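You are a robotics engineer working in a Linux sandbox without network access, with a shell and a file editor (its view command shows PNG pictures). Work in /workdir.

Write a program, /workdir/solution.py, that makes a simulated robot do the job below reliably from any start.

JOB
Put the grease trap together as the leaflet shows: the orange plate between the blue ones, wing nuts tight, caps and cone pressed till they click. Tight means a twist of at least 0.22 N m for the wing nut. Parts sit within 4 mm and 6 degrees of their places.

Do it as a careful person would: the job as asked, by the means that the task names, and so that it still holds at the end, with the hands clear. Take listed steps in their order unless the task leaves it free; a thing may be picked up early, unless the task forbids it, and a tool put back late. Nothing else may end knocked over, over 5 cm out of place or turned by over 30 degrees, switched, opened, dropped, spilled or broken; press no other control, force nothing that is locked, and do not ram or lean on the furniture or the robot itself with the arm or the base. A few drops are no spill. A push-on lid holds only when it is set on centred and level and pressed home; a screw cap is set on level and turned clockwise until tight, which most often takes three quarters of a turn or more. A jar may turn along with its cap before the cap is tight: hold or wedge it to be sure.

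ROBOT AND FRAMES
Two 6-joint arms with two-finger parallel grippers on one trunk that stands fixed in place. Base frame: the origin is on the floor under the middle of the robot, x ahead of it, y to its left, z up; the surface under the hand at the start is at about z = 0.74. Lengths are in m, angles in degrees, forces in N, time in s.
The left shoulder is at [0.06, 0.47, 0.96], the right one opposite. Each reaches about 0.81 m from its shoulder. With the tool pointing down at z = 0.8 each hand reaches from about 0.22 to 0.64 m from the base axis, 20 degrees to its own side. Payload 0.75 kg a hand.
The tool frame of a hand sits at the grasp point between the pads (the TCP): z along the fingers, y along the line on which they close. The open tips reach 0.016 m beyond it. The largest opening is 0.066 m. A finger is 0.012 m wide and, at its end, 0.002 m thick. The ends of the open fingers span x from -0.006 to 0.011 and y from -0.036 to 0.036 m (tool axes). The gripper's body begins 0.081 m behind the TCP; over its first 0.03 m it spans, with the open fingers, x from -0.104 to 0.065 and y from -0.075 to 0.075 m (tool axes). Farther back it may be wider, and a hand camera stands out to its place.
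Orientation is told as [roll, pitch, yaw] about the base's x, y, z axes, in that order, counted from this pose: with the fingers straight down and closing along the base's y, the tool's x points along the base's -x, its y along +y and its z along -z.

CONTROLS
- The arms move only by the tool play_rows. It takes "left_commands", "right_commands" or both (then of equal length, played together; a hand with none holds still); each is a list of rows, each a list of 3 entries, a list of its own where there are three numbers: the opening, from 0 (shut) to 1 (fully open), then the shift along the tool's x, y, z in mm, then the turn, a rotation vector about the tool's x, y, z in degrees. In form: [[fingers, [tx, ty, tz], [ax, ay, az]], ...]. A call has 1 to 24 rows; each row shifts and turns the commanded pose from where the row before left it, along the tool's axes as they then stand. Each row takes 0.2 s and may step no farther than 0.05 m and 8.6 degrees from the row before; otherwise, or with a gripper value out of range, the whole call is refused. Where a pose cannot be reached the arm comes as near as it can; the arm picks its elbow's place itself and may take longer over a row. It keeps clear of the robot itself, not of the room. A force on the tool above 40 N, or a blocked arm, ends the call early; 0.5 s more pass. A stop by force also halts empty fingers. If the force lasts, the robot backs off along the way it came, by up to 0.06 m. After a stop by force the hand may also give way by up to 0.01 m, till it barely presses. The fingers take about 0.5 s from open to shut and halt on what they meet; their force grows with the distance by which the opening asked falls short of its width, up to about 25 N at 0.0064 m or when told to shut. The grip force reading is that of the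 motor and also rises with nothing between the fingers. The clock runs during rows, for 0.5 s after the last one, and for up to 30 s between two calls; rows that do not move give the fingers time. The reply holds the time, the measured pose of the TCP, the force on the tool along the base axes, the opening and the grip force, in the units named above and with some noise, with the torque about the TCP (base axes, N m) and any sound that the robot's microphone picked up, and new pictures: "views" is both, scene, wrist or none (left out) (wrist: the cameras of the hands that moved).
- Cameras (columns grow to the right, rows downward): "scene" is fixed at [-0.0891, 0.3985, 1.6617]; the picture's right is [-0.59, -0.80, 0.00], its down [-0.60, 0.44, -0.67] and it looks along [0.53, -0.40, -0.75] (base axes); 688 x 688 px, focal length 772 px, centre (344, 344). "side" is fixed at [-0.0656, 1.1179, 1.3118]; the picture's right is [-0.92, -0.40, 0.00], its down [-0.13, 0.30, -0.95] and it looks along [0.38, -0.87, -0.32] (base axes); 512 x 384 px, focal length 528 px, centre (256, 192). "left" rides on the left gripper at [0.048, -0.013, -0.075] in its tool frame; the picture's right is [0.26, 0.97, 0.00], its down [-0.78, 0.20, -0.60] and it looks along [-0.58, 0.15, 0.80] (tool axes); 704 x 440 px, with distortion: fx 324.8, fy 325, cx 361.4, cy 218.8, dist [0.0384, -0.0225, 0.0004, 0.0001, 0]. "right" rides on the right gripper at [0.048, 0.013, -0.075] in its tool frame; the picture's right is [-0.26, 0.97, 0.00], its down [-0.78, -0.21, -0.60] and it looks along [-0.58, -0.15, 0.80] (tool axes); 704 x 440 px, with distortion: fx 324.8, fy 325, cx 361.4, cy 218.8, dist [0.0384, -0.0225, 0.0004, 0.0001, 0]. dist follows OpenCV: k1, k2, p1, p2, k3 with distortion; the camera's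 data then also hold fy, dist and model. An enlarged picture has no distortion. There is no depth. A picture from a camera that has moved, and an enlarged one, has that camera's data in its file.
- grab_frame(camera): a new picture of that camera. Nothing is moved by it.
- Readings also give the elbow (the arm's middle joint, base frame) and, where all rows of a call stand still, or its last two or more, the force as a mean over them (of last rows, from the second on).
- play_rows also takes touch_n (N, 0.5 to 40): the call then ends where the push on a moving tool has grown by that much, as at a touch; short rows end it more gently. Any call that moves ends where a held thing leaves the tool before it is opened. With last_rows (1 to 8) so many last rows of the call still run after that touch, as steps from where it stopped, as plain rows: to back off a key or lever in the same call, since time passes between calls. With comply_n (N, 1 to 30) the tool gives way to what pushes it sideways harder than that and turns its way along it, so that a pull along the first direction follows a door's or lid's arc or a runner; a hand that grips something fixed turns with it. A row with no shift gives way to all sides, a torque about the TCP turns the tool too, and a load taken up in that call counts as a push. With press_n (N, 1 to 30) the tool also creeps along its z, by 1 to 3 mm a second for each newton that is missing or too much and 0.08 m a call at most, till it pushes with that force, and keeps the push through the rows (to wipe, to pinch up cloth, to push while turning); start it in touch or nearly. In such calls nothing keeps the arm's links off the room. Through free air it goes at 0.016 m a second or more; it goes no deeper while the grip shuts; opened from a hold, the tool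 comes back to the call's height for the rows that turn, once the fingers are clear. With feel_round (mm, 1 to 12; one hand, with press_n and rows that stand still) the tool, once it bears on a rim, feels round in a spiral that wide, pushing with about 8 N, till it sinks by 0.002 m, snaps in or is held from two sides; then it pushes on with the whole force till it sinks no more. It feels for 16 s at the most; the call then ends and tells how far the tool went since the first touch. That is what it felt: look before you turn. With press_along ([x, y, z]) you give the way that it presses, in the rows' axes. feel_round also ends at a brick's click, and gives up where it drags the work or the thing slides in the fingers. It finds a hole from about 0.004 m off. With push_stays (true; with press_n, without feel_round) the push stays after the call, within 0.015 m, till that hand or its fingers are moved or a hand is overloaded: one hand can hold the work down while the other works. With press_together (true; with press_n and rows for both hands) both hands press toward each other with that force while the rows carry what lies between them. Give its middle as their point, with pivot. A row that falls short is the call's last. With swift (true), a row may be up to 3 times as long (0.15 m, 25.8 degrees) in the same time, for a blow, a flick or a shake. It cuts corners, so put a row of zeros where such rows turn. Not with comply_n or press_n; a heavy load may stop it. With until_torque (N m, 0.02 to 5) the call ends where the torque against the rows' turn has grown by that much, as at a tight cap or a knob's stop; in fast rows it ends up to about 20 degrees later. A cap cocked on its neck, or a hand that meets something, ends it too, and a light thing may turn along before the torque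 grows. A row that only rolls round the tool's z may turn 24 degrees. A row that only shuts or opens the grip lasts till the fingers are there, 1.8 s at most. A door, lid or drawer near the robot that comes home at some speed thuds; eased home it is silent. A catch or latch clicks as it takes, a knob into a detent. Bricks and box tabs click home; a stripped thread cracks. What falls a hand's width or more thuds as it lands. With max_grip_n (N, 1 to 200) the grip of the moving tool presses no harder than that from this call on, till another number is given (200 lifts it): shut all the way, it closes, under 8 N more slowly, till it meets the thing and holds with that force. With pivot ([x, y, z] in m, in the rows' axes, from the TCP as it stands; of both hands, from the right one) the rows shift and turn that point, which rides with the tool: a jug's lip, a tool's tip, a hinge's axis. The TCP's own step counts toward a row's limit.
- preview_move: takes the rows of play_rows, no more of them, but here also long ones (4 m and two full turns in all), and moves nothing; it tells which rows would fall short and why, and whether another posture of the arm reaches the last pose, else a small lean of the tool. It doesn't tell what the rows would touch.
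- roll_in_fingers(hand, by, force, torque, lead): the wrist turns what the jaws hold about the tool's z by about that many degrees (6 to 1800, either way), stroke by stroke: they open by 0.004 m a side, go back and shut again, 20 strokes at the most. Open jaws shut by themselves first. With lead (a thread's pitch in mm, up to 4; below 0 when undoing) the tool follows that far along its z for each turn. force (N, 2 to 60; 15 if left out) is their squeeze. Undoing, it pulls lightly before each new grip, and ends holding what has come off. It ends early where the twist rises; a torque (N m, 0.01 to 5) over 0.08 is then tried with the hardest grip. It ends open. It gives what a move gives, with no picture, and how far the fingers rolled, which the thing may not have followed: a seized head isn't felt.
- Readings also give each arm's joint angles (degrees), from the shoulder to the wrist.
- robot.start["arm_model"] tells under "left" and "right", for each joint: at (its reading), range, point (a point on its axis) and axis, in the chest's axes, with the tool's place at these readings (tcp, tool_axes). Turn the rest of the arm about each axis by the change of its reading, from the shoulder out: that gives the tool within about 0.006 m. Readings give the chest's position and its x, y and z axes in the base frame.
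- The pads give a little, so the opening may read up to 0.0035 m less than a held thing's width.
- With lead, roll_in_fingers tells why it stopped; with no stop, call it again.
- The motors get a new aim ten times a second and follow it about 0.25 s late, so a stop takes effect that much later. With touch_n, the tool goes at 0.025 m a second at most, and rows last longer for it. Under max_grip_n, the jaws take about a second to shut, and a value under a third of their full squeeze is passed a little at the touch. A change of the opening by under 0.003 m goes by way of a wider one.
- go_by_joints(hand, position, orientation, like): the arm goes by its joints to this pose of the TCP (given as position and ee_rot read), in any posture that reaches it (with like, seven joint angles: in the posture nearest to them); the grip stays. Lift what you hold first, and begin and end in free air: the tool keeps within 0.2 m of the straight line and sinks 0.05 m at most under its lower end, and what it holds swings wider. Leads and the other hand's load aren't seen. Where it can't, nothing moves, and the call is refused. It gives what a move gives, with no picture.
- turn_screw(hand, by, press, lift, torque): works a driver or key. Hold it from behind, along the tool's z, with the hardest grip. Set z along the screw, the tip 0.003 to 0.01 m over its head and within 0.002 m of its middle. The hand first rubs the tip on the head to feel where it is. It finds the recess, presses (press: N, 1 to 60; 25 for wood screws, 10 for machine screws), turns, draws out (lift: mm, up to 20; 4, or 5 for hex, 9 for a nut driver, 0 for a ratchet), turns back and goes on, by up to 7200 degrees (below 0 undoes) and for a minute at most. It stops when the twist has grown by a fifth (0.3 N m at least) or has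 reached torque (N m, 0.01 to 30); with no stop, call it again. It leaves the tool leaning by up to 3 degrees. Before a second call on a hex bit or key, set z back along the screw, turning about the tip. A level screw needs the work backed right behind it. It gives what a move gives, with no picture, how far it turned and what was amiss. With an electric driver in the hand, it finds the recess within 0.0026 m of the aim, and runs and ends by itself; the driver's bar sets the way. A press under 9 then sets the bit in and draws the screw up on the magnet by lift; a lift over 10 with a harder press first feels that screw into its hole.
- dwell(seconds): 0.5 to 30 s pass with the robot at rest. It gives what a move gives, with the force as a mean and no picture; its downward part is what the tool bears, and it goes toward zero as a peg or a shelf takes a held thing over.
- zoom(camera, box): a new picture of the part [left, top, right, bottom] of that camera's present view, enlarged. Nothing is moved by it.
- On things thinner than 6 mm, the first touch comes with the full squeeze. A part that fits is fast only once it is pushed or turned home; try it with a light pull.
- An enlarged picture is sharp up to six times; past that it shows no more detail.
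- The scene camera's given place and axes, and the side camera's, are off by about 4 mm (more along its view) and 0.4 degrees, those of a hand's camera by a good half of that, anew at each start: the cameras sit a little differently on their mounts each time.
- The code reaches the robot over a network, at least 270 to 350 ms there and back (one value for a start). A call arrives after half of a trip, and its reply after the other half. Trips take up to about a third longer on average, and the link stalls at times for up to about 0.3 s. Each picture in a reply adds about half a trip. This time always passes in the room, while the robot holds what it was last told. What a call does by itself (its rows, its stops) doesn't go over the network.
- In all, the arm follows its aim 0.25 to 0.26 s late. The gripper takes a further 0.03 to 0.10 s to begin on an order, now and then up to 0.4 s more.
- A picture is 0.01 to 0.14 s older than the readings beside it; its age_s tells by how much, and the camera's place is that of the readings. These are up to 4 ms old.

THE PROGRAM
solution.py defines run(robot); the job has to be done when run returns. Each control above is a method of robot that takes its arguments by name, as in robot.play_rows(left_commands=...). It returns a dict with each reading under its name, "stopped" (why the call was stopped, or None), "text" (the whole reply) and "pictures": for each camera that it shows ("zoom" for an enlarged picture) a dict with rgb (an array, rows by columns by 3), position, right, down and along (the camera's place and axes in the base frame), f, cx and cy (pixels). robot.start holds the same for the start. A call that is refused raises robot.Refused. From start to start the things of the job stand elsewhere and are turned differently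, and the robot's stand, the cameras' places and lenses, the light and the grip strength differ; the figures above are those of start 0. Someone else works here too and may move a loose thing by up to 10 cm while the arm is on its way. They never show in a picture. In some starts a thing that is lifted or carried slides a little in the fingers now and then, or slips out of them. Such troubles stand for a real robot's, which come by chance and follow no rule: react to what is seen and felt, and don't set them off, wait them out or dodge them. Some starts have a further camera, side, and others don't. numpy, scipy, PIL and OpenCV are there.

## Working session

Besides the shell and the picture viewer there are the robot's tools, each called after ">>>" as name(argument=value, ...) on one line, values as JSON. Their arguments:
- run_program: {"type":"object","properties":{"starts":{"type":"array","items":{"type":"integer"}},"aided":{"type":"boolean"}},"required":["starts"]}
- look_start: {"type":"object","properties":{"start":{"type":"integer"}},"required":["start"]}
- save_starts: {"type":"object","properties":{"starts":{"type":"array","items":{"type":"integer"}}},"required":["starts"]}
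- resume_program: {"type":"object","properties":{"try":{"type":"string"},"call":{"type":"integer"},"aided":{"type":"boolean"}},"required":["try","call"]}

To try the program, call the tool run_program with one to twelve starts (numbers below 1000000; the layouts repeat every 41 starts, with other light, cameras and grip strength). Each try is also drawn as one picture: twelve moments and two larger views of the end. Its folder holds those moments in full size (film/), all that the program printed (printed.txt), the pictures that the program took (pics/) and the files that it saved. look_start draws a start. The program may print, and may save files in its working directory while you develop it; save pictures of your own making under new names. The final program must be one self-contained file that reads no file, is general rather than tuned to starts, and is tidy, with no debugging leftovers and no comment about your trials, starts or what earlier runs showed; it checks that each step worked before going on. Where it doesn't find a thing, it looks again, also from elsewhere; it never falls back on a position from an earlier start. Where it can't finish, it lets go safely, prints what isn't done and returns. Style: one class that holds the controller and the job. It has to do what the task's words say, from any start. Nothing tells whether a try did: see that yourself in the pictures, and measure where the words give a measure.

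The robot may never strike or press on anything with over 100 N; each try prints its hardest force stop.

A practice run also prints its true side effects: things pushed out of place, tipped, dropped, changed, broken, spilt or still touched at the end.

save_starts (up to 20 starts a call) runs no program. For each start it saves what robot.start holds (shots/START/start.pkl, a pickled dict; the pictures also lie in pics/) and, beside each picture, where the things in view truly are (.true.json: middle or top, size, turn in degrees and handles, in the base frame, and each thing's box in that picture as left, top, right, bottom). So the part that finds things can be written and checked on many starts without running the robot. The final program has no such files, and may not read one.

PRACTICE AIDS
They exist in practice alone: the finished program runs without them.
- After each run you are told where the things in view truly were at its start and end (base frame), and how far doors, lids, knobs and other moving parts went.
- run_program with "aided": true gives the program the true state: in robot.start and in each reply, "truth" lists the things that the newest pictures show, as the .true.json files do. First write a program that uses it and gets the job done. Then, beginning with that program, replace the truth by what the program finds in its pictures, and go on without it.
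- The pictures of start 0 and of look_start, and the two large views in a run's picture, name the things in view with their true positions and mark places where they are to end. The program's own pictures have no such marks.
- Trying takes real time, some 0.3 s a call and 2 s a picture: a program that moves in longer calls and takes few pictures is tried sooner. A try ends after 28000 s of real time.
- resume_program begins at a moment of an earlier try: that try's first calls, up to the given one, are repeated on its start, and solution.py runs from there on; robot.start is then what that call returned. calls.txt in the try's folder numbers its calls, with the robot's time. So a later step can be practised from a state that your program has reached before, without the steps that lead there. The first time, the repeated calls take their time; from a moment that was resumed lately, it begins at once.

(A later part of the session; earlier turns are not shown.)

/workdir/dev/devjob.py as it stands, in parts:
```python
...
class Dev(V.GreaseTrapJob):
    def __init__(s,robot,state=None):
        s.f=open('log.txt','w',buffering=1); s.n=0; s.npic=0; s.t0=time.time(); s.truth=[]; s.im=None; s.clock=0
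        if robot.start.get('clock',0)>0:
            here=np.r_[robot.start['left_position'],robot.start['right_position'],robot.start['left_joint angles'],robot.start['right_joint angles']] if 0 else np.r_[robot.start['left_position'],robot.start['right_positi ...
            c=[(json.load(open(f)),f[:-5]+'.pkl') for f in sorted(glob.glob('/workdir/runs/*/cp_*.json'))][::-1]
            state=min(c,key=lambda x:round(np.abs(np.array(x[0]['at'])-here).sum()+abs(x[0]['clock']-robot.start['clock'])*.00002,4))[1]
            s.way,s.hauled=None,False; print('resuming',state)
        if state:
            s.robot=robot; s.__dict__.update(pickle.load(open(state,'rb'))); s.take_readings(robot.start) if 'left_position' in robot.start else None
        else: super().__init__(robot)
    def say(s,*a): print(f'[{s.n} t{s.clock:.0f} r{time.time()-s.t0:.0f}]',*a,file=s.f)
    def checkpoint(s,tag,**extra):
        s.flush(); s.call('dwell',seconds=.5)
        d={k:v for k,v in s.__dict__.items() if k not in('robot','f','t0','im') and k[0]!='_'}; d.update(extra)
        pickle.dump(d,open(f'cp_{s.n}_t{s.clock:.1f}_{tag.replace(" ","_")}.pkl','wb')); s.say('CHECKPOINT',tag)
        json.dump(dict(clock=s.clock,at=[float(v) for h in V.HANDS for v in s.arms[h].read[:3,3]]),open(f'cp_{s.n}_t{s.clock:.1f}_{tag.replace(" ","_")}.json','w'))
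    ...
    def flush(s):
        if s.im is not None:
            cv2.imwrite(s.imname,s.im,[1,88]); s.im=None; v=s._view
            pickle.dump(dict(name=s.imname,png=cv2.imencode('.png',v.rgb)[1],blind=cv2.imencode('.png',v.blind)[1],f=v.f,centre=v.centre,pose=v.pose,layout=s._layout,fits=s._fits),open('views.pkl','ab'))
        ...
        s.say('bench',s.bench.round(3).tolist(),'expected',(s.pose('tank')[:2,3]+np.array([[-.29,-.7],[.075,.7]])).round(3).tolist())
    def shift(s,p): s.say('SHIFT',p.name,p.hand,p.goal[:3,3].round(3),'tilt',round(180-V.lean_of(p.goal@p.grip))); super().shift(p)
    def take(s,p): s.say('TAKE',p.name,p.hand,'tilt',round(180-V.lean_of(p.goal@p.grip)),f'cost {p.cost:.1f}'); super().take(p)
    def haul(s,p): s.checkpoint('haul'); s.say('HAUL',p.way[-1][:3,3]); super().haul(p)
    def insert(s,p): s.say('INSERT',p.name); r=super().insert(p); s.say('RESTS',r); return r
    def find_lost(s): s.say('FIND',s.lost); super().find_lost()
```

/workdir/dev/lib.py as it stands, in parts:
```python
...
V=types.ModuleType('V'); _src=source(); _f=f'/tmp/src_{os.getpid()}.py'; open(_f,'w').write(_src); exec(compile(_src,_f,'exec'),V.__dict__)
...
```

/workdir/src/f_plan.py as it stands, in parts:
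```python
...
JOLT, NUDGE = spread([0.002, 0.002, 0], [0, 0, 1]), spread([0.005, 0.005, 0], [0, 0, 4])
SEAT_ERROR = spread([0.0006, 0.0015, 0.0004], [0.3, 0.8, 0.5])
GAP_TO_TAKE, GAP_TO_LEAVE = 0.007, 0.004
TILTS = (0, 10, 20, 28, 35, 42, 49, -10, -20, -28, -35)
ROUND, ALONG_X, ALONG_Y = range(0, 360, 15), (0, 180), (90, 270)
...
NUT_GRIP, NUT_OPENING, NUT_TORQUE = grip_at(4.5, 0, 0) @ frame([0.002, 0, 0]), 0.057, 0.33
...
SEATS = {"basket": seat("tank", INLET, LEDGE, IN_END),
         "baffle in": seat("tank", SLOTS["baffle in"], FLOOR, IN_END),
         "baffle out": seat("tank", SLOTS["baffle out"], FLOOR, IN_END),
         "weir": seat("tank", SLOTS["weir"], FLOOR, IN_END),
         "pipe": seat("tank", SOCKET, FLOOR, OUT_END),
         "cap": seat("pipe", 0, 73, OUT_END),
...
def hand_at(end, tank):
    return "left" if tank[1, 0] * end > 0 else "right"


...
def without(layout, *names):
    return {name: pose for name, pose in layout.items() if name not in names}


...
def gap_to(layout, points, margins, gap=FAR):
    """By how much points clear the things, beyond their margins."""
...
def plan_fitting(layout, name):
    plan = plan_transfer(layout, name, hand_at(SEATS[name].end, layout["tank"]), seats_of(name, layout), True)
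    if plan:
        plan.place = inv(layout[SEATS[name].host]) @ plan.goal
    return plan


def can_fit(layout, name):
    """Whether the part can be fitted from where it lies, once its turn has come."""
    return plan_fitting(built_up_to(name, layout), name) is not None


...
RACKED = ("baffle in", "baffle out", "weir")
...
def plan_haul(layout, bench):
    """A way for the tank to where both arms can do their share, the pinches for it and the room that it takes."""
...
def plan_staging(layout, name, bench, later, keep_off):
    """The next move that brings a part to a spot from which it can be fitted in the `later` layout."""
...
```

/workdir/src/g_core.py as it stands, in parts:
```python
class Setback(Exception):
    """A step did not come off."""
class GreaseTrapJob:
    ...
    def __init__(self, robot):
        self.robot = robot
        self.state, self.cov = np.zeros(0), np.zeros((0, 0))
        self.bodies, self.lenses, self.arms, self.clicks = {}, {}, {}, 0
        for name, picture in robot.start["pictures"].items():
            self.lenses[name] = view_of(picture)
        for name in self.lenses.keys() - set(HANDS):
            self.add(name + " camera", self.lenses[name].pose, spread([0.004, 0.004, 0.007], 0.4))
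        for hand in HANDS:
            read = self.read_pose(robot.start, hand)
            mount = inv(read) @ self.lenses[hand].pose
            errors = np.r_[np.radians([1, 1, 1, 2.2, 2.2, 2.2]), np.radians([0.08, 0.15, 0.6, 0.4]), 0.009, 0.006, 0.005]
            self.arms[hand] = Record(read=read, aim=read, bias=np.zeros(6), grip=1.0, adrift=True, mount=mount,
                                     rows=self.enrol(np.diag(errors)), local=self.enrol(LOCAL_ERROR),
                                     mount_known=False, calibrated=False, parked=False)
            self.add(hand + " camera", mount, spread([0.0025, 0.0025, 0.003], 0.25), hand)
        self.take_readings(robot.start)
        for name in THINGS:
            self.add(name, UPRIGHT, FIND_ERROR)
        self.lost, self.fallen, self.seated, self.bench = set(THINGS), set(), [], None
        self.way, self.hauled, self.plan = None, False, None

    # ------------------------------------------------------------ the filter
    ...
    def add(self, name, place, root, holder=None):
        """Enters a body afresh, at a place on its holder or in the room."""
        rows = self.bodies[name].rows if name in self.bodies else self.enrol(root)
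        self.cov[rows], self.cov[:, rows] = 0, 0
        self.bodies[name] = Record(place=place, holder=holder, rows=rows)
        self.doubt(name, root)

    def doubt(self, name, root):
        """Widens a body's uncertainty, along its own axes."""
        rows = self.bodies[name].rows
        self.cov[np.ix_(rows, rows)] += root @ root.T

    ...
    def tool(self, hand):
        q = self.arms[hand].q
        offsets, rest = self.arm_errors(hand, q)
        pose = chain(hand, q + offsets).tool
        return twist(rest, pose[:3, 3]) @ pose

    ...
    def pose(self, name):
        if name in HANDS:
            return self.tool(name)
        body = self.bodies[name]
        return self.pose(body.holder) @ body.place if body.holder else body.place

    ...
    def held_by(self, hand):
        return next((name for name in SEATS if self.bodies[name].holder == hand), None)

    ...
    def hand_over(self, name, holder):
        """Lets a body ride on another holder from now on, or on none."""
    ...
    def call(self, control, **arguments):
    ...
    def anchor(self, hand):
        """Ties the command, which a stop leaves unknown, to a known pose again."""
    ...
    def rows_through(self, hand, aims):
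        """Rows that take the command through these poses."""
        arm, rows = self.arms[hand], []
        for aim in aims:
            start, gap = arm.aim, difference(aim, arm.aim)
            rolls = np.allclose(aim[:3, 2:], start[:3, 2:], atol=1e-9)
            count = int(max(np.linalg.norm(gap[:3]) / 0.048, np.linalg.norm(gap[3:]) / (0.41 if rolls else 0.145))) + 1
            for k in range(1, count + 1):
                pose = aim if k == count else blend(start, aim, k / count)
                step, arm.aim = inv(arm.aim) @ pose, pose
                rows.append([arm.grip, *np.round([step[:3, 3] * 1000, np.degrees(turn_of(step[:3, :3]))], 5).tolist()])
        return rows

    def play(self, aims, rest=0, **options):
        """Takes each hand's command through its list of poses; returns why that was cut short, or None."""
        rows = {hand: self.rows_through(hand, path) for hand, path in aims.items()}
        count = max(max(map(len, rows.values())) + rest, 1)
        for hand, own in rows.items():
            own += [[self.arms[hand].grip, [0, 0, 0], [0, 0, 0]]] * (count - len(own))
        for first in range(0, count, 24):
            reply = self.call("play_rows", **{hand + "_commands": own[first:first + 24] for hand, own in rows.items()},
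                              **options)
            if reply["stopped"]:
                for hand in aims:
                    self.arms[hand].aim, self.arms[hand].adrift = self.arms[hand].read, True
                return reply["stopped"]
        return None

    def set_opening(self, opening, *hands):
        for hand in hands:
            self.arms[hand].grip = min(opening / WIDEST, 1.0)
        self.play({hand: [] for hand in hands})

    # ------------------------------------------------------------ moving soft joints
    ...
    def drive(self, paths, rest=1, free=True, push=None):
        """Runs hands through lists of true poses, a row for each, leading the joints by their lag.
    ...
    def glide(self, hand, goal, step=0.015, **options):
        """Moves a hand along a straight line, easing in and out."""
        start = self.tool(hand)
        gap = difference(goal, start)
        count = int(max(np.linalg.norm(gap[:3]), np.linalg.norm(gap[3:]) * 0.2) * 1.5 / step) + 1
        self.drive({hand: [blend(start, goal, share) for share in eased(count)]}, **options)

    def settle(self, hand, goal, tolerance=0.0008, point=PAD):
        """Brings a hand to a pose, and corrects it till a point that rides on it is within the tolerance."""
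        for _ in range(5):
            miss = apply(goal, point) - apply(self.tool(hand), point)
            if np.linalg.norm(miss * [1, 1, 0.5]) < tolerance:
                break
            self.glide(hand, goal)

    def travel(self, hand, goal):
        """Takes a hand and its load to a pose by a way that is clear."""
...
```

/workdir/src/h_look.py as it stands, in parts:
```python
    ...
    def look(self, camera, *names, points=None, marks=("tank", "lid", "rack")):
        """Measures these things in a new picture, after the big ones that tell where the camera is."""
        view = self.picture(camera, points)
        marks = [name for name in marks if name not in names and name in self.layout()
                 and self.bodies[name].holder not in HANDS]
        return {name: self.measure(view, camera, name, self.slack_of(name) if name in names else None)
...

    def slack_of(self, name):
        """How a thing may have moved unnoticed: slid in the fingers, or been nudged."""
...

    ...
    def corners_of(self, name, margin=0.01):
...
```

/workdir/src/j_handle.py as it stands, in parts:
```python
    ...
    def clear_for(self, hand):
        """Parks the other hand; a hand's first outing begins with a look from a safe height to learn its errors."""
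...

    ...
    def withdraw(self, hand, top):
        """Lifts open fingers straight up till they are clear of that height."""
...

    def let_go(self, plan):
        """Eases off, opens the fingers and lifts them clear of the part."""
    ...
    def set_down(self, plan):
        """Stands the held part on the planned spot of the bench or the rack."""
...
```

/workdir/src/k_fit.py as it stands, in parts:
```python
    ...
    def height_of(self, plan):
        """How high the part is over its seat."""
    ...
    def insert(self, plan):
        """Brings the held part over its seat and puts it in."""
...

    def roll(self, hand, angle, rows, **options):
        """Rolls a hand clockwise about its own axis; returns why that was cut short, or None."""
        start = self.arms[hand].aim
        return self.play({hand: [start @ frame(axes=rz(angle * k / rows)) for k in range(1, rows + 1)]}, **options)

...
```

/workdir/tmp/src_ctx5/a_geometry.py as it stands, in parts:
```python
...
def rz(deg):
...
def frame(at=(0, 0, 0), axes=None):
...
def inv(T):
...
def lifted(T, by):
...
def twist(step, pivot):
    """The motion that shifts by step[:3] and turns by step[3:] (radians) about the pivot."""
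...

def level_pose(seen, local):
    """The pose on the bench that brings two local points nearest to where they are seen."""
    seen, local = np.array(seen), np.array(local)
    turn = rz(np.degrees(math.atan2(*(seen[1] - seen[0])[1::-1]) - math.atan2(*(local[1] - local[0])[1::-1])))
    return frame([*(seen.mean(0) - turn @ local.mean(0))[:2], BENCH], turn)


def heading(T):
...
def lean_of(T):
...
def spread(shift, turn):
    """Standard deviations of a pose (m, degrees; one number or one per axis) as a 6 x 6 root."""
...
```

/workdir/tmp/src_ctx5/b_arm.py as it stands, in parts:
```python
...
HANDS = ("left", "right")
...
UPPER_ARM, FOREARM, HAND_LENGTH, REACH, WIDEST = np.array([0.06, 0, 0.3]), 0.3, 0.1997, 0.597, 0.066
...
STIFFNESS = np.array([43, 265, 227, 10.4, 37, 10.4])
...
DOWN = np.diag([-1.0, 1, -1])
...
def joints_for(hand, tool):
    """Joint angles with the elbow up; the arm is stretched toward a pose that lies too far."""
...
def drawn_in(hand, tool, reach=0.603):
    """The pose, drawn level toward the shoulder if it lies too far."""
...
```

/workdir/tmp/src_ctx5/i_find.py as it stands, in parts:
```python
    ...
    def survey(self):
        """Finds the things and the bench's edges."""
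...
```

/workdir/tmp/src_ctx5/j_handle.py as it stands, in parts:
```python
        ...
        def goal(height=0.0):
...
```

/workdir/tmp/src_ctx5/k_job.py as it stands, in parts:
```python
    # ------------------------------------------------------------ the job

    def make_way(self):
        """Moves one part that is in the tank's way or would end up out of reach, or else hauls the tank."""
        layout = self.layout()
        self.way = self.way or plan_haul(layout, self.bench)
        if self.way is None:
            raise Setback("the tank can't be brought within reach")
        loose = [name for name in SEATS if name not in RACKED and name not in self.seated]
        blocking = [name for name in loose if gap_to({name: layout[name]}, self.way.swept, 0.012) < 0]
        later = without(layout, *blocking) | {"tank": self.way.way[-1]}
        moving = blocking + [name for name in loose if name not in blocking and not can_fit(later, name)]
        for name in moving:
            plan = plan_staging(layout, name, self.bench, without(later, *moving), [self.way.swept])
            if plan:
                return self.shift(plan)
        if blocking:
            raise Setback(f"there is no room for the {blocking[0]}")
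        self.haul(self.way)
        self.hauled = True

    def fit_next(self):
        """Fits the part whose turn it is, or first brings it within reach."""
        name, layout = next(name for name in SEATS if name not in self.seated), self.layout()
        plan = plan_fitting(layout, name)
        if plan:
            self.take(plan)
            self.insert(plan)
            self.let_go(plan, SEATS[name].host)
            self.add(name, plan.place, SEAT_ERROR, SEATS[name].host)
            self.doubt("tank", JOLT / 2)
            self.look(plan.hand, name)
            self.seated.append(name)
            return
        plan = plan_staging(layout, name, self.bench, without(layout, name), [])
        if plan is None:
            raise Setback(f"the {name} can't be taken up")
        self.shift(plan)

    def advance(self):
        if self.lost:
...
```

```bash
cd /workdir; python3 - <<'E'
def sub(p,a,b,n=1):
    s=open(p).read(); assert a in s,(p,a); open(p,'w').write(s.replace(a,b) if n==0 else s.replace(a,b,n))
P='src/g_core.py'
sub(P,'''        """Rows that take the command through these poses."""
        arm, rows = self.arms[hand], []
        for aim in aims:
''','''        """Rows that take the command through these aims, each a pose or an opening."""
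        arm, rows = self.arms[hand], []
        for aim in aims:
            if np.isscalar(aim):
                arm.grip = min(aim / WIDEST, 1.0)
                rows.append([arm.grip, [0, 0, 0], [0, 0, 0]])
                continue
''')
sub(P,'''its list of poses; returns''','''its list of aims; returns''')
sub(P,'''        for hand in hands:
            self.arms[hand].grip = min(opening / WIDEST, 1.0)
        self.play({hand: [] for hand in hands})
''','''        if self.play({hand: [opening] for hand in hands}):
            for hand in hands:
                self.anchor(hand)
''')
P='src/k_fit.py'
s=open(P).read(); a=s.index('    def roll(')
s=s[:a]+'''    def leave_seated(self, plan):
        """Lets go of a part in its seat, and sees whether it stays there."""
        name, host = plan.name, SEATS[plan.name].host
        if name.startswith("nut"):
            self.start_thread(plan)
        place = lifted(plan.place, self.height_of(plan)) if name.startswith("nut") else plan.place
        turn = heading(inv(self.pose(host) @ place) @ self.pose(name)) if name.startswith("nut") else 0
        self.let_go(plan)
        self.add(name, place @ frame(axes=rz(turn)), SEAT_ERROR, host)
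        self.doubt("tank", JOLT / 2)
        found = self.look(plan.hand, name)[name]
        if not found.good:
            found = self.look("scene", name, points=self.corners_of(name, 0.05))[name]
        if not found.good and found.count > 60 and found.match < 0.25:
            self.mislay(name)
            raise Setback(f"the {name} hasn't stayed in its place")
        error = inv(place) @ self.bodies[name].place
        if np.linalg.norm(error[:3, 3]) > 0.004 or lean_of(error) > 5:
            raise Setback(f"the {name} sits askew")
        (self.threaded if name.startswith("nut") else self.seated).append(name)

    # ------------------------------------------------------------ wing nuts

    def start_thread(self, plan):
        """Gives the held nut its first turn, with a light push."""
        hand, axis, start = plan.hand, self.pose(plan.name)[:3, 3], self.tool(plan.hand)
        angles = np.radians(np.arange(7.5, max(100 - self.arms[hand].q[5], 30), 7.5))
        self.drive({hand: [lifted(twist(np.r_[0, 0, 0, 0, 0, -angle], axis) @ start, -0.002) for angle in angles]},
                   free=False)

    def nut_grip(self, name, hand):
        """The hand's pose round a nut's hub, just over the lid and with the wrist wound back."""
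        nut, lid = self.pose(name), self.pose("tank") @ SEATS[name].places[0]
        poses = [frame([*nut[:2, 3], lid[2, 3]], rz(heading(nut) + turn)) @ NUT_GRIP for turn in (0, 180)]
        return min(poses, key=lambda tool: abs(joints_for(hand, tool)[5] + 75))

    def twist_of(self, hand):
        """The torque (N m) that the last joint's motor exerts."""
        arm = self.arms[hand]
        return math.radians(joints_for(hand, arm.aim)[5] - arm.q[5]) * STIFFNESS[5]

    def draw_tight(self, hand):
        return False

    def tighten(self, name):
        """Screws a nut down half a turn at a time, till it takes the torque."""
        hand = hand_at(SEATS[name].end, self.pose("tank"))
        arm, body = self.arms[hand], self.bodies[name]
        self.clear_for(hand)
        arm.grip = 1.0
        self.travel(hand, lifted(self.nut_grip(name, hand), 0.03))
        self.look(hand, name)
        arm.grip = NUT_OPENING / WIDEST
        for stroke in range(36):
            self.settle(hand, self.nut_grip(name, hand), 0.0015)
            start, before = arm.aim, arm.q[5]
            low = lifted(start, -0.0015)
            stopped = self.play({hand: [0, low, *rolled(low, 90 - before, 18)]}, until_torque=0.15)
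            self.anchor(hand)
            tight = (stopped or self.twist_of(hand) > 0.2) and self.draw_tight(hand)
            body.place = body.place @ frame(axes=rz(before - arm.q[5]))
            self.doubt(name, STROKE_ERROR)
            if tight:
                break
            back = joints_for(hand, self.nut_grip(name, hand))[5] - joints_for(hand, self.tool(hand))[5]
            self.play({hand: [NUT_OPENING, *rolled(arm.aim, back, 23), start @ frame(axes=rz(arm.q[5] + back - before))]}, 1)
            self.anchor(hand)
            if stroke % 3 == 2:
                self.look(hand, name, "lid", marks=())
        else:
            raise Setback(f"the {name} doesn't get tight")
        self.drive({hand: [self.tool(hand)]}, free=False)
        self.set_opening(0.03, hand)
        self.withdraw(hand, self.corners_of(name, 0)[:, 2].max())
        self.look(hand, name)
        self.seated.append(name)
'''
open(P,'w').write(s)
sub('src/a_geometry.py','''def level_pose(''','''def rolled(pose, angle, step):
    """Poses that turn about their own z axis by the angle, in steps of that size at most."""
    count = int(abs(angle) / step) + 1
    return [pose @ frame(axes=rz(angle * k / count)) for k in range(1, count + 1)]


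def level_pose(''')
s=open('src/b_arm.py').read(); s=s.replace('rolled','wrung'); open('src/b_arm.py','w').write(s)
sub('src/f_plan.py','''SEAT_ERROR = spread([0.0006, 0.0015, 0.0004], [0.3, 0.8, 0.5])
''','''SEAT_ERROR = spread([0.0006, 0.0015, 0.0004], [0.3, 0.8, 0.5])
STROKE_ERROR = spread([0.0001, 0.0001, 0.0008], [0.1, 0.1, 2])
''')
sub('src/g_core.py','''        self.lost, self.fallen, self.seated, self.bench = set(THINGS), set(), [], None
        self.way, self.hauled, self.plan = None, False, None
''','''        self.lost, self.fallen, self.threaded, self.seated = set(THINGS), set(), [], []
        self.bench, self.way, self.hauled, self.plan = None, None, False, None
''')
import os; os.remove('src/k_job.py')
open('src/l_job.py','w').write('''    # ------------------------------------------------------------ the job

    def make_way(self):
        """Takes up one part that is in the tank's way or would end up out of reach, or else hauls the tank."""
        layout = self.layout()
        self.way = self.way or plan_haul(layout, self.bench)
        if self.way is None:
            raise Setback("the tank can't be brought within reach")
        loose = [name for name in SEATS if name not in RACKED and name not in self.seated]
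        blocking = [name for name in loose if gap_to({name: layout[name]}, self.way.swept, 0.012) < 0]
        later = without(layout, *blocking) | {"tank": self.way.way[-1]}
        moving = blocking + [name for name in loose if name not in blocking and not can_fit(later, name)]
        for name in moving:
            plan = plan_staging(layout, name, self.bench, without(later, *moving), [self.way.swept])
            if plan:
                return self.take(plan)
        if blocking:
            raise Setback(f"there is no room for the {blocking[0]}")
        self.haul(self.way)
        self.hauled = True

    def take_next(self, name):
        """Takes up the part whose turn it is, to fit it or first to bring it within reach."""
        layout = self.layout()
        plan = plan_fitting(layout, name) or plan_staging(layout, name, self.bench, without(layout, name), [])
        if plan is None:
            raise Setback(f"the {name} can't be taken up")
        self.take(plan)

    def deliver(self, plan):
        if plan.place is None:
            self.set_down(plan)
        else:
            self.insert(plan)
            self.leave_seated(plan)

    def advance(self):
        """Does the next step."""
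        name = next(name for name in SEATS if name not in self.seated)
        if self.bench is None:
            self.survey()
        elif self.lost:
            self.way = None
            self.find_lost()
        elif self.plan:
            self.deliver(self.plan)
        elif not self.hauled:
            self.make_way()
        elif name in self.threaded:
            self.tighten(name)
        else:
            self.take_next(name)

    def mislay(self, name):
        """Notes that a part has left its holder and may lie anywhere, in any way."""
        self.hand_over(name, None)
        self.lost.add(name)
        self.fallen.add(name)

    def recover(self):
        """After a setback, finds out what the hands still hold and lifts the empty ones clear."""
        plan = self.plan
        for hand in HANDS:
            self.anchor(hand)
        if plan:
            self.call("dwell", seconds=0.5)
            if self.arms[plan.hand].opening < 0.002:
                self.mislay(plan.name)
                self.plan = None
            else:
                self.doubt(plan.name, self.slack_of(plan.name))
                plan.failures += 1
                if plan.failures == 2:
                    plan.goal, plan.place = plan.origin, None
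        for hand, arm in self.arms.items():
            if not arm.parked and not self.held_by(hand):
                self.drive({hand: [self.tool(hand)]}, free=False)
                self.set_opening(arm.opening + 2 * GAP_TO_LEAVE, hand)
        for hand, arm in self.arms.items():
            if not arm.parked and not self.held_by(hand):
                self.glide(hand, drawn_in(hand, lifted(self.tool(hand), 0.04), REACH), 0.008)
''')
P='dev/devjob.py'
sub(P,"""    def shift(s,p): s.say('SHIFT',p.name,p.hand,p.goal[:3,3].round(3),'tilt',round(180-V.lean_of(p.goal@p.grip))); super().shift(p)
""","""    def set_down(s,p): s.say('SET DOWN',p.name,p.hand,p.goal[:3,3].round(3)); super().set_down(p)
    def press(s,h,f): super().press(h,f); s.say('PRESS',f,'height',round(s.height_of(s.plan)*1000,1),'clicks',s.clicks,s.arms[h].load)
    def tighten(s,n): s.checkpoint('tighten '+n); s.say('TIGHTEN',n); super().tighten(n)
    def play(s,aims,rest=0,**o):
        r=super().play(aims,rest,**o)
        if 'until_torque' in o:
            for h in aims: a=s.arms[h]; s.say(f' stroke q6 {a.q[5]:.1f} twist {s.twist_of(h):.2f} T {a.load[3:]} F {a.load[:3]} op {a.opening*1000:.1f} z {s.tool(h)[2,3]:.4f}')
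        return r
""")
sub(P,"""r=super().insert(p); s.say('RESTS',r); return r""","""super().insert(p); s.say('RESTS',round(s.height_of(p)*1000,1))""")
sub(P,"""s.way,s.hauled=None,False; print""","""s.way,s.hauled,s.plan,s.threaded,s.clicks=None,False,None,[],0; print""")
E
cat > solution.py <<'E'
import sys; sys.path.insert(0,'/workdir/dev')
from devjob import *
class X(Dev):
    def draw_tight(s,hand):
        arm=s.arms[hand]; s.checkpoint('snug'); q0=arm.q[5]
        for k in range(45):
            s.play({hand:V.rolled(arm.aim,1.5 if k<25 else 4,20)},3)
            s.say(f'   tight q6 {arm.q[5]-q0:.1f} twist {s.twist_of(hand):.2f} Tz {arm.load[5]:.2f} op {arm.opening*1000:.1f}')
            if k%5==4:
                r=s.call('zoom',camera=hand,box=[200,120,520,320]); s.say('   TRUTH',[(t['centre'],t['yaw']) for t in r.get('truth',[]) if 'nut' in t['name']])
            if arm.adrift or arm.q[5]>160: break
        s.anchor(hand)
        return True
def run(robot):
    J=X(robot)
    try:
        bad=0
        while len(J.seated)<8 and bad<3:
            try:
                n=len(J.seated); J.advance()
                if len(J.seated)>n: J.checkpoint(J.seated[-1])
            except V.Setback as e:
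                J.say('SETBACK',e); bad+=1; J.recover()
    finally: J.flush()
E
python3 -c "
import sys; sys.path.insert(0,'dev'); import devjob"
```

```text
(no output)
```

>>> resume_program(try="025_start1", call=446, aided=true)

```text
start 1: the program ran to its end; ended at 1172 s after 120 calls; force stops 0; side effects: none; picture: runs/028_start1/film.png
truly, at the start (base frame, m): baffle plate middle [0.657, 0.241, 0.801], turned -90.0 degrees; weir plate middle [0.657, 0.296, 0.801], turned -90.0 degrees; baffle plate middle [0.657, 0.186, 0.801], turned -90.0 degrees; scrap basket middle [0.437, 0.202, 0.774], turned 120.0 degrees; standpipe middle [0.386, 0.011, 0.782], turned 63.0 degrees; trap lid middle [0.474, -0.497, 0.756], turned 102.0 degrees; pipe cap middle [0.391, -0.068, 0.748], turned 117.0 degrees; wing nut middle [0.325, -0.075, 0.752], turned 171.0 degrees; wing nut middle [0.332, -0.25, 0.752], turned -97.0 degrees; inlet cone middle [0.385, -0.154, 0.768], turned 98.0 degrees; vent cap middle [0.402, -0.27, 0.749], turned -143.0 degrees; grease trap tank middle [0.535, -0.05, 0.808], turned -90.0 degrees
truly, at the end (base frame, m): baffle plate middle [0.378, -0.028, 0.801], turned -90.0 degrees; weir plate middle [0.378, 0.022, 0.801], turned -90.0 degrees; baffle plate middle [0.378, 0.072, 0.801], turned -90.0 degrees; scrap basket middle [0.379, 0.12, 0.818], turned 90.0 degrees; trap lid middle [0.377, 0.028, 0.875], turned -90.0 degrees; wing nut middle [0.378, 0.179, 0.882], turned 154.0 degrees; wing nut middle [0.332, -0.25, 0.752], turned -97.0 degrees; inlet cone middle [0.36, -0.606, 0.768], turned 43.0 degrees; vent cap middle [0.402, -0.27, 0.749], turned -143.0 degrees; grease trap tank middle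 [0.377, 0.027, 0.808], turned -90.0 degrees; slotted drying block middle [0.657, 0.237, 0.767], turned -89.0 degrees
resuming /workdir/runs/025_start1/cp_446_t939.9_cap.pkl
```

```bash
cd /workdir; cat runs/028_start1/log.txt | cut -c1-190 | grep -v "picture"
```

```text
[446 t940 r0] TAKE lid right tilt 20 cost 1.0
[448 t950 r9]  drive r 33 to [ 0.48 -0.5   0.83] miss [2.39 0.34 4.9 ] [ 0.3 -0.5  0.3] F [1.5 0.1 3.2] op 65.6 {'rest': 2}
[449 t950 r11]    lid        ok  m0.74 n271 s2 step [-0.63 -0.64  0.7 ] [-0.41  0.01 -0.3 ] | est-true [ 8.72 -5.26  0.27] yaw -0 lean 0.0/0
[450 t953 r13]  drive r  4 to [ 0.48 -0.5   0.8 ] miss [-0.32 -0.86  0.31] [-0.3  0.  -0.2] F [-1.4 -0.1  3.1] op 29.6 
[451 t955 r15]  drive r  3 to [ 0.48 -0.5   0.77] miss [0.53 0.19 0.27] [-0.1 -0.3 -0.1] F [ 1.7 -0.6  2.7] op 29.6 
[452 t956 r16]  opening 0 [15.9]
[453 t958 r19]  drive r  4 to [ 0.48 -0.5   0.8 ] miss [-2.97  1.81 -3.8 ] [ 0.5  0.7 -0.6] F [ 0.6 -0.8 -6.9] op 15.9 {'rest': 2}
[454 t958 r21]    lid        ok  m0.75 n219 s1 step [ 0.13 -0.87 -0.33] [-0.92 -0.11  0.16] | est-true [ 8.66 -5.88  0.47] yaw 0 lean 0.6/0
[454 t958 r21] INSERT lid
[457 t972 r35]  drive r 39 to [0.39 0.02 0.92] miss [-2.45 -1.81 -6.35] [-0.9  0.3  0. ] F [0.5 0.7 0.2] op 15.9 {'rest': 2}
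[458 t972 r37]    rack       ok  m0.83 n177 s3 step [-1.2  -1.58 -0.57] [-0.15 -0.15 -0.14] | est-true [11.95 -2.79  0.2 ] yaw -0 lean 0.1/0
[458 t972 r37]    lid        ok  m0.75 n215 s1 step [ 0.05  0.14 -0.1 ] [-0.05 -0.19  0.03] | est-true [10.29 -3.26  0.39] yaw 0 lean 0.8/1
[459 t974 r39]  drive r  1 to [0.39 0.02 0.92] miss [ 0.49 -1.55 -3.56] [-0.5  0.1  0.2] F [10.5 14.4 -3.4] op 15.9 
[460 t976 r40]  drive r  1 to [0.39 0.02 0.92] miss [ 0.18  0.15 -1.2 ] [-0.2  0.1 -0.4] F [ 5.7  7.6 -5.6] op 15.9 
[461 t976 r43]    tank       ok  m0.71 n189 s15 step [ 0.08 -1.41 -0.16] [-0.03 -0.32 -0.24] | est-true [ 8.82 -6.6   0.43] yaw -0 lean 0.0/0
[461 t976 r43]    lid        ok  m0.70 n694 s8 step [-1.59 -0.39 -1.18] [ 0.08  0.23 -0.15] | est-true [ 8.66 -5.1  -1.03] yaw 0 lean 0.3/0
[462 t976 r46]    lid        ok  m0.72 n216 s1 step [0.06 0.05 0.03] [ 0.02 -0.12  0.01] | est-true [ 8.39 -4.08  0.2 ] yaw 0 lean 0.2/0
[463 t979 r48]  drive r  1 to [0.39 0.02 0.91] miss [-0.52  0.99  1.93] [ 0.2 -0.3 -0. ] F [ 4.8  6.4 -5.2] op 15.9 
[464 t981 r50]  drive r  1 to [0.39 0.02 0.91] miss [-1.43 -0.4   0.27] [-0.1 -0.1  0.2] F [-6.  -7.5 -2.8] op 15.9 
[465 t982 r52]  drive r  1 to [0.39 0.02 0.91] miss [1.15 0.   3.06] [-0.  -0.1  0.3] F [ -8.  -11.   -2.6] op 15.9 
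[466 t983 r53]  drive r  1 to [0.39 0.02 0.91] miss [2.   1.77 1.99] [ 0.6 -0.4 -0. ] F [ 6.1  8.2 -1.7] op 15.9 
[467 t984 r55]  drive r  1 to [0.39 0.02 0.91] miss [-0.26  0.43 -0.13] [-0.  -0.1 -0. ] F [ 6.1  8.1 -3. ] op 15.9 
[468 t986 r57]  drive r  1 to [0.39 0.02 0.91] miss [-0.91  0.18 -1.01] [ 0.2 -0.1  0.2] F [2.3 3.6 0.6] op 15.9 {'free': False}
[469 t987 r58]  drive r  1 to [0.39 0.02 0.9 ] miss [-0.5   0.56  1.9 ] [0.1 0.  0.2] F [ -8.5 -10.7  -3.3] op 15.9 {'free': False}
[470 t988 r61]  drive r  1 to [0.39 0.02 0.9 ] miss [-0.34  0.61  0.99] [ 0.2 -0.   0.1] F [-2.3 -3.2 -1.3] op 15.9 {'free': False}
[471 t990 r62]  drive r  1 to [0.39 0.02 0.9 ] miss [-0.64 -0.    1.12] [-0.1  0.2  0.2] F [-3.  -3.9 -1.1] op 15.9 {'free': False}
[472 t991 r64]  drive r  1 to [0.39 0.02 0.9 ] miss [-0.24  0.41  2.88] [-0.   0.1  0.2] F [-1.3 -0.8 -0.2] op 15.9 {'free': False}
[473 t992 r65]  drive r  1 to [0.39 0.02 0.9 ] miss [-0.57  1.32  2.28] [0.2 0.1 0.2] F [ 1.3  1.2 -0.2] op 15.9 {'free': False}
[474 t993 r67]  drive r  1 to [0.39 0.02 0.89] miss [-0.59  1.35  1.78] [ 0.2  0.1 -0.1] F [-0.8 -1.8 -0.2] op 15.9 {'free': False}
[475 t995 r69]  drive r  1 to [0.39 0.02 0.89] miss [-0.12  1.19  1.17] [ 0.3 -0.   0.1] F [0.9 2.2 0.7] op 15.9 {'free': False}
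[476 t996 r71]  drive r  1 to [0.39 0.02 0.89] miss [0.16 1.32 2.75] [ 0.4 -0.1  0. ] F [-1.2 -3.3  0.8] op 15.9 {'free': False}
[477 t997 r73]  drive r  1 to [0.39 0.02 0.88] miss [0.15 1.32 5.05] [ 0.4 -0.1  0. ] F [-0.4 -0.5  6.5] op 15.9 {'free': False}
[478 t999 r76]  drive r  1 to [0.39 0.02 0.88] miss [1.01 2.36 8.11] [ 0.8 -0.2  0. ] F [1.9 2.1 9.7] op 15.9 {'free': False}
[478 t999 r76] RESTS 0.8
[479 t1000 r79]  drive r  1 to [0.39 0.02 0.89] miss [-0.57 -0.34  1.63] [-0.2  0.2  0.2] F [-6.2 -6.5 -5.1] op 15.9 {'free': False}
[480 t1001 r81]  opening 24.0 [23.6]
[481 t1004 r83]  drive r  6 to [0.39 0.02 0.92] miss [0.94 1.8  7.83] [ 0.8 -0.5  0.1] F [ 6.3  9.4 -0.3] op 23.6 
[482 t1005 r85]  drive r  3 to [0.39 0.02 0.95] miss [ 0.62 -0.23 -1.32] [-0.2 -0.2  0.2] F [ 1.   2.6 -5.1] op 66.0 {'rest': 2}
[483 t1005 r87]    rack       ok  m0.82 n285 s3 step [-1.52 -0.8  -0.32] [ 0.02 -0.05 -0.02] | est-true [11.49 -4.58  0.2 ] yaw -0 lean 0.1/0
[483 t1005 r87]    lid        ok  m0.72 n269 s5 step [0.97 2.41 0.85] [ 0.11  0.02 -0.19] | est-true [ 9.8  -5.83 -0.46] yaw -0 lean 0.2/0
[484 t1008 r89] CHECKPOINT lid
[484 t1008 r89] TAKE nut in left tilt 0 cost 1.7
[486 t1016 r94]  drive r 25 to [ 0.25 -0.54  0.96] miss [ 0.42 -0.02  6.06] [-0.5 -1.   0.1] F [ 5.4 -1.2  0.6] op 66.0 {'rest': 2}
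[488 t1025 r102]  drive l 29 to [0.43 0.44 0.81] miss [1.54 1.57 2.13] [-0.2 -0.   0.4] F [-4.7  1.2  3. ] op 65.7 {'rest': 2}
[489 t1025 r103]    tank       ok  m0.90 n73 s2 step [-0.69 -1.34  4.08] [-0.21 -0.03  0.05] | est-true [ 9.01 -5.33  0.41] yaw -0 lean 0.0/0
[489 t1025 r103]    rack       ok  m0.76 n319 s18 step [-2.24  0.9  -4.67] [-0.02  0.58  0.05] | est-true [11.51 -4.2   0.12] yaw -0 lean 0.1/0
[489 t1025 r104]    nut in     ok  m0.78 n168 s7 step [ 3.58  2.75 -0.09] [ 0.05  0.15 -8.94] | est-true [11.56 -2.16 -0.14] yaw 0 lean 0.1/0
[490 t1027 r106]  drive l  4 to [0.43 0.45 0.79] miss [ 1.85 -0.25  1.2 ] [-0.3  0.  -0.1] F [1.  0.3 4.2] op 32.8 
[491 t1029 r107]  drive l  3 to [0.43 0.45 0.76] miss [ 0.27 -0.32  0.48] [-0.1 -0.  -0. ] F [2.  0.6 3.7] op 32.8 
[492 t1030 r109]  opening 0 [18.2]
[493 t1033 r111]  drive l  5 to [0.43 0.45 0.79] miss [-1.41  0.78 -2.64] [ 0.1  0.2 -0.1] F [-0.3 -1.  -7. ] op 18.2 {'rest': 2}
[494 t1033 r113]    tank       ok  m0.84 n46 s2 step [-1.2   0.28 -2.49] [ 0.21 -0.   -0.1 ] | est-true [ 9.26 -6.09  0.61] yaw -1 lean 0.0/0
[494 t1033 r113]    nut in     ok  m0.83 n187 s2 step [ 0.25  0.99 -0.75] [ 0.22 -0.65  0.15] | est-true [11.06 -3.64  0.43] yaw 0 lean 0.7/0
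[494 t1033 r113] INSERT nut in
[496 t1042 r127]  drive l 33 to [0.39 0.17 0.91] miss [-0.42  3.08  1.23] [ 0.1 -0.5 -0. ] F [-6.1  6.3 -0.5] op 18.2 {'rest': 2}
[497 t1042 r129]    lid        ok  m0.64 n465 s24 step [-0.11  2.62  3.44] [-1.6  -0.94 -0.26] | est-true [ 9.69 -5.85 -0.05] yaw -0 lean 0.4/0
[497 t1042 r129]    rack       ok  m0.75 n542 s4 step [-1.42  0.83 -0.58] [0.22 0.2  0.27] | est-true [11.13 -4.55  0.14] yaw -0 lean 0.1/0
[497 t1042 r130]    nut in     ok  m0.59 n187 s5 step [-0.17  0.01  0.04] [-0.09 -0.41 -0.45] | est-true [ 9.99 -6.5   0.4 ] yaw -0 lean 1.1/0
[498 t1045 r133]  drive l  1 to [0.39 0.17 0.91] miss [-0.22  0.21  1.27] [-0.1  0.2  0.1] F [ 0.8 -1.3  4.7] op 18.2 
[500 t1045 r138]    nut in     ok  m0.61 n190 s2 step [ 0.04  0.04 -0.09] [-0.09 -0.03 -0.24] | est-true [11.09 -6.73 -0.07] yaw -0 lean 0.1/1
[501 t1048 r140]  drive l  1 to [0.39 0.17 0.91] miss [0.81 0.95 0.08] [-0.  -0.2 -0.1] F [ 3.2 -0.3  4.4] op 18.2 
[502 t1049 r142]  drive l  1 to [0.39 0.17 0.9 ] miss [0.61 0.17 0.37] [-0.  -0.2 -0.2] F [ 1.5 -1.4  3.4] op 18.2 
[503 t1051 r145]  drive l  1 to [0.39 0.17 0.9 ] miss [-1.13 -0.74 -0.21] [-0.3  0.3  0.1] F [ 0.4 -1.2  3.7] op 18.2 
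[504 t1052 r147]  drive l  1 to [0.39 0.17 0.9 ] miss [ 0.01  0.32 -0.01] [ 0.2 -0.2  0.2] F [-5.7  4.1 -2.1] op 18.2 
[505 t1066 r171]   !! play_rows stopped in row 4 (left hand): it sank and bears again, or is held from two sides; the commanded pose is now the measured one {'the left tool went since the fi
[506 t1067 r173] PRESS 5 height 7.9 clicks 0 [-0.9   1.8   0.5  -0.11  0.07 -0.03]
[507 t1067 r176]    nut in     ok  m0.55 n181 s14 step [ 0.35 -0.07  0.07] [ 0.18  0.23 -0.45] | est-true [10.41 -6.65  0.14] yaw 1 lean 1.2/0
[507 t1067 r176] RESTS 8.2
[508 t1072 r185]  drive l 19 to [0.39 0.17 0.89] miss [0.42 0.42 1.14] [ 0.  -0.1  0.8] F [-2.5  3.9  9.4] op 18.2 {'free': False}
[509 t1074 r187]  drive l  1 to [0.39 0.17 0.89] miss [-0.28  0.02  0.11] [ 0.2 -0.1  0.1] F [-3.8  4.9  0.3] op 18.2 {'free': False}
[510 t1076 r189]  opening 27.0 [27.3]
[511 t1078 r191]  drive l  6 to [0.38 0.17 0.92] miss [-1.3  -1.05 -4.23] [0.6 0.5 0.1] F [ 1.2 -0.8 -5.6] op 27.3 
[512 t1080 r193]  drive l  3 to [0.38 0.17 0.94] miss [-0.7  -1.38 -0.28] [ 0.  -0.2  0.1] F [ 1.4 -1.3 -4.7] op 65.8 {'rest': 2}
[513 t1080 r195]    lid        ok  m0.60 n419 s5 step [ 0.6  -1.48  0.69] [0.1  0.57 0.26] | est-true [10.24 -6.31  0.07] yaw -0 lean 0.5/0
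[513 t1080 r196]    nut in     ok  m0.67 n153 s5 step [-1.08 -0.12  0.44] [ 0.07 -0.09 -0.99] | est-true [10.07 -6.51 -0.55] yaw -0 lean 0.1/0
[514 t1082 r197] CHECKPOINT tighten nut in
[514 t1082 r197] TIGHTEN nut in
[516 t1092 r206]  drive l 37 to [0.39 0.17 0.91] miss [-0.27 -0.44  1.94] [ 0.1  0.1 -0.1] F [-0.9  1.3  2.2] op 65.8 {'rest': 2}
[517 t1092 r208]    tank       BAD m0.66 n15 s1 step [-0.67 -0.11 -0.66] [-0.03  0.05  0.05] | est-true [ 9.02 -6.54  0.64] yaw -1 lean 0.0/0
[517 t1092 r208]    lid        ok  m0.53 n252 s9 step [-0.02  2.56 -2.39] [-0.06  0.09 -0.02] | est-true [10.42 -5.61 -0.07] yaw -0 lean 0.5/0
[517 t1092 r208]    rack       ok  m0.79 n419 s2 step [ 0.29 -1.25  1.28] [-0.01 -0.23 -0.04] | est-true [11.09 -4.61  0.15] yaw -0 lean 0.1/0
[517 t1092 r209]    nut in     ok  m0.72 n176 s7 step [-0.27 -0.57  0.67] [-0.22 -0.46 -0.17] | est-true [10.35 -5.61 -0.38] yaw -0 lean 0.5/0
[518 t1096 r211]  drive l  4 to [0.39 0.17 0.88] miss [-0.3   0.22  0.7 ] [-0.1 -0.2 -0. ] F [-0.6 -0.4  2.4] op 57.0 
[519 t1100 r218]  stroke q6 89.1 twist 0.21 T [-0.21 -0.02  0.09] F [-2.2  0.5  8.8] op 17.7 z 0.8830
[520 t1101 r221] CHECKPOINT snug
[521 t1103 r223]    tight q6 2.1 twist 0.08 Tz 0.05 op 17.7
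[522 t1104 r227]    tight q6 3.4 twist 0.12 Tz 0.09 op 17.7
[523 t1106 r230]    tight q6 4.6 twist 0.18 Tz 0.08 op 17.7
[524 t1108 r233]    tight q6 6.6 twist 0.09 Tz 0.09 op 17.7
[525 t1110 r235]    tight q6 7.8 twist 0.13 Tz 0.09 op 17.7
[526 t1110 r237]    TRUTH [([0.377, 0.179, 0.882], -140.0), ([0.332, -0.25, 0.752], -97.0)]
[527 t1112 r240]    tight q6 9.2 twist 0.15 Tz 0.09 op 17.7
[528 t1114 r244]    tight q6 10.9 twist 0.12 Tz 0.09 op 17.7
[529 t1115 r247]    tight q6 12.3 twist 0.14 Tz 0.08 op 17.7
[530 t1117 r251]    tight q6 13.8 twist 0.15 Tz 0.12 op 17.7
[531 t1119 r255]    tight q6 15.0 twist 0.19 Tz 0.11 op 17.7
[532 t1119 r257]    TRUTH [([0.377, 0.179, 0.882], -148.0), ([0.332, -0.25, 0.752], -97.0)]
[533 t1121 r260]    tight q6 16.4 twist 0.21 Tz 0.08 op 17.7
[534 t1122 r263]    tight q6 18.4 twist 0.12 Tz 0.08 op 17.7
[535 t1124 r265]    tight q6 20.2 twist 0.06 Tz 0.01 op 17.7
[536 t1126 r268]    tight q6 21.5 twist 0.10 Tz 0.09 op 17.7
[537 t1128 r270]    tight q6 22.8 twist 0.14 Tz 0.08 op 17.7
[538 t1128 r272]    TRUTH [([0.377, 0.179, 0.882], -155.0), ([0.332, -0.25, 0.752], -97.0)]
[539 t1130 r275]    tight q6 24.4 twist 0.11 Tz 0.09 op 17.7
[540 t1132 r277]    tight q6 25.7 twist 0.16 Tz 0.06 op 17.7
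[541 t1133 r279]    tight q6 27.0 twist 0.20 Tz 0.10 op 17.7
[542 t1135 r282]    tight q6 28.9 twist 0.12 Tz 0.11 op 17.7
[543 t1137 r284]    tight q6 30.1 twist 0.17 Tz 0.06 op 17.7
[544 t1137 r286]    TRUTH [([0.378, 0.179, 0.882], -162.0), ([0.332, -0.25, 0.752], -97.0)]
[545 t1139 r288]    tight q6 31.5 twist 0.19 Tz 0.05 op 17.7
[546 t1140 r290]    tight q6 33.5 twist 0.10 Tz 0.09 op 17.7
[547 t1142 r292]    tight q6 34.5 twist 0.18 Tz 0.08 op 17.7
[548 t1144 r294]    tight q6 36.1 twist 0.18 Tz 0.08 op 17.7
[549 t1146 r296]    tight q6 37.5 twist 0.19 Tz 0.08 op 17.7
[550 t1146 r298]    TRUTH [([0.378, 0.179, 0.882], -170.0), ([0.332, -0.25, 0.752], -97.0)]
[551 t1148 r300]    tight q6 41.9 twist 0.12 Tz 0.05 op 17.7
[552 t1149 r302]    tight q6 45.7 twist 0.16 Tz 0.06 op 17.7
[553 t1151 r304]    tight q6 49.8 twist 0.13 Tz 0.04 op 17.7
[554 t1153 r306]    tight q6 54.2 twist 0.07 Tz 0.09 op 17.7
[555 t1154 r309]    tight q6 58.3 twist 0.05 Tz 0.05 op 17.7
[556 t1154 r311]    TRUTH [([0.378, 0.179, 0.882], 170.0), ([0.332, -0.25, 0.752], -97.0)]
[557 t1156 r313]    tight q6 61.7 twist 0.15 Tz 0.05 op 17.7
[558 t1158 r315]    tight q6 65.7 twist 0.16 Tz 0.07 op 17.7
[559 t1160 r317]    tight q6 69.9 twist 0.12 Tz 0.07 op 17.7
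[560 t1162 r319]    tight q6 73.8 twist 0.14 Tz 0.07 op 17.7
[561 t1163 r321]  drive l  1 to [0.39 0.17 0.88] miss [-0.09 -0.09  0.21] [ 0.1 -0.   0. ] F [-1.6  0.3 -0.1] op 17.7 {'free': False}
[562 t1164 r323]  opening 30.0 [29.8]
[563 t1167 r325]  drive l  7 to [0.39 0.17 0.92] miss [ 0.86 -0.48 -2.67] [0.1 0.1 0. ] F [ 0.2 -0.9 -5.6] op 29.8 
[564 t1169 r326]  drive l  3 to [0.39 0.17 0.94] miss [0.13 0.52 0.57] [-0.  -0.1  0.1] F [ 0.1 -1.3 -5.5] op 66.0 {'rest': 2}
[565 t1169 r328]    lid        ok  m0.61 n495 s10 step [-0.67 -0.7   2.48] [-0.64  0.61  0.42] | est-true [10.66 -5.06 -0.07] yaw -0 lean 0.6/0
[565 t1169 r328]    nut in     ok  m0.65 n142 s2 step [-0.23 -0.07 -1.12] [-0.25 -0.06  0.73] | est-true [10.01 -5.57 -0.2 ] yaw -0 lean 0.6/0
[566 t1171 r330] CHECKPOINT nut in
```

```bash
cd /workdir; python3 - <<'E'
def sub(p,a,b,n=1):
    s=open(p).read(); assert a in s,(p,a); open(p,'w').write(s.replace(a,b) if n==0 else s.replace(a,b,n))
P='src/k_fit.py'
sub(P,'''        """The torque (N m) that the last joint's motor exerts."""
        arm = self.arms[hand]
        return math.radians(joints_for(hand, arm.aim)[5] - arm.q[5]) * STIFFNESS[5]
''','''        """The torque (N m) with which a hand turns clockwise."""
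        arm = self.arms[hand]
        return -arm.load[3:] @ arm.read[:3, 2]
''')
sub(P,'''*rolled(low, 90 - before, 18)]}, until_torque=0.15)
            self.anchor(hand)
            tight = (stopped or self.twist_of(hand) > 0.2) and self.draw_tight(hand)
''','''*rolled(low, 90 - before, 18)]}, until_torque=0.15)
            snug = stopped or self.twist_of(hand) > 0.2
            self.anchor(hand)
            tight = snug and self.draw_tight(hand)
''')
sub('solution.py','twist {s.twist_of(hand):.2f} Tz','lag {np.radians(V.joints_for(hand,arm.aim)[5]-arm.q[5])*10.4:.2f} Tz')
E
ls runs/028_start1 | head -40
```

```text
calls.txt
cp_484_t1008.0_lid.json
cp_484_t1008.0_lid.pkl
cp_514_t1082.4_tighten_nut_in.json
cp_514_t1082.4_tighten_nut_in.pkl
cp_520_t1101.0_snug.json
cp_520_t1101.0_snug.pkl
cp_566_t1171.4_nut_in.json
cp_566_t1171.4_nut_in.pkl
film
film.png
log.txt
pics
printed.txt
solution.py
v085_right.jpg
v086_right.jpg
v087_right.jpg
v088_scene.jpg
v089_right.jpg
v090_right.jpg
v091_left.jpg
v092_left.jpg
v093_left.jpg
v094_scene.jpg
v095_left.jpg
v096_left.jpg
v097_left.jpg
v098_left.jpg
v099_left.jpg
views.pkl
```

>>> resume_program(try="028_start1", call=514, aided=true)

```text
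start 1: the program ran to its end; ended at 1283 s after 97 calls; force stops 0; side effects: none; picture: runs/029_start1/film.png
truly, at the start (base frame, m): baffle plate middle [0.657, 0.241, 0.801], turned -90.0 degrees; weir plate middle [0.657, 0.296, 0.801], turned -90.0 degrees; baffle plate middle [0.657, 0.186, 0.801], turned -90.0 degrees; scrap basket middle [0.437, 0.202, 0.774], turned 120.0 degrees; standpipe middle [0.386, 0.011, 0.782], turned 63.0 degrees; trap lid middle [0.474, -0.497, 0.756], turned 102.0 degrees; pipe cap middle [0.391, -0.068, 0.748], turned 117.0 degrees; wing nut middle [0.325, -0.075, 0.752], turned 171.0 degrees; wing nut middle [0.332, -0.25, 0.752], turned -97.0 degrees; inlet cone middle [0.385, -0.154, 0.768], turned 98.0 degrees; vent cap middle [0.402, -0.27, 0.749], turned -143.0 degrees; grease trap tank middle [0.535, -0.05, 0.808], turned -90.0 degrees
truly, at the end (base frame, m): baffle plate middle [0.378, -0.026, 0.801], turned -90.0 degrees; weir plate middle [0.377, 0.023, 0.801], turned -90.0 degrees; baffle plate middle [0.377, 0.073, 0.801], turned -90.0 degrees; scrap basket middle [0.377, 0.121, 0.818], turned 90.0 degrees; trap lid middle [0.378, 0.028, 0.875], turned -90.0 degrees; wing nut middle [0.376, 0.181, 0.876], turned 99.0 degrees; wing nut middle [0.332, -0.25, 0.752], turned -97.0 degrees; inlet cone middle [0.36, -0.606, 0.768], turned 43.0 degrees; vent cap middle [0.402, -0.27, 0.749], turned -143.0 degrees; grease trap tank middle [0.376, 0.029, 0.808], turned -90.0 degrees; slotted drying block middle [0.657, 0.237, 0.767], turned -89.0 degrees
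resuming /workdir/runs/028_start1/cp_514_t1082.4_tighten_nut_in.pkl
```

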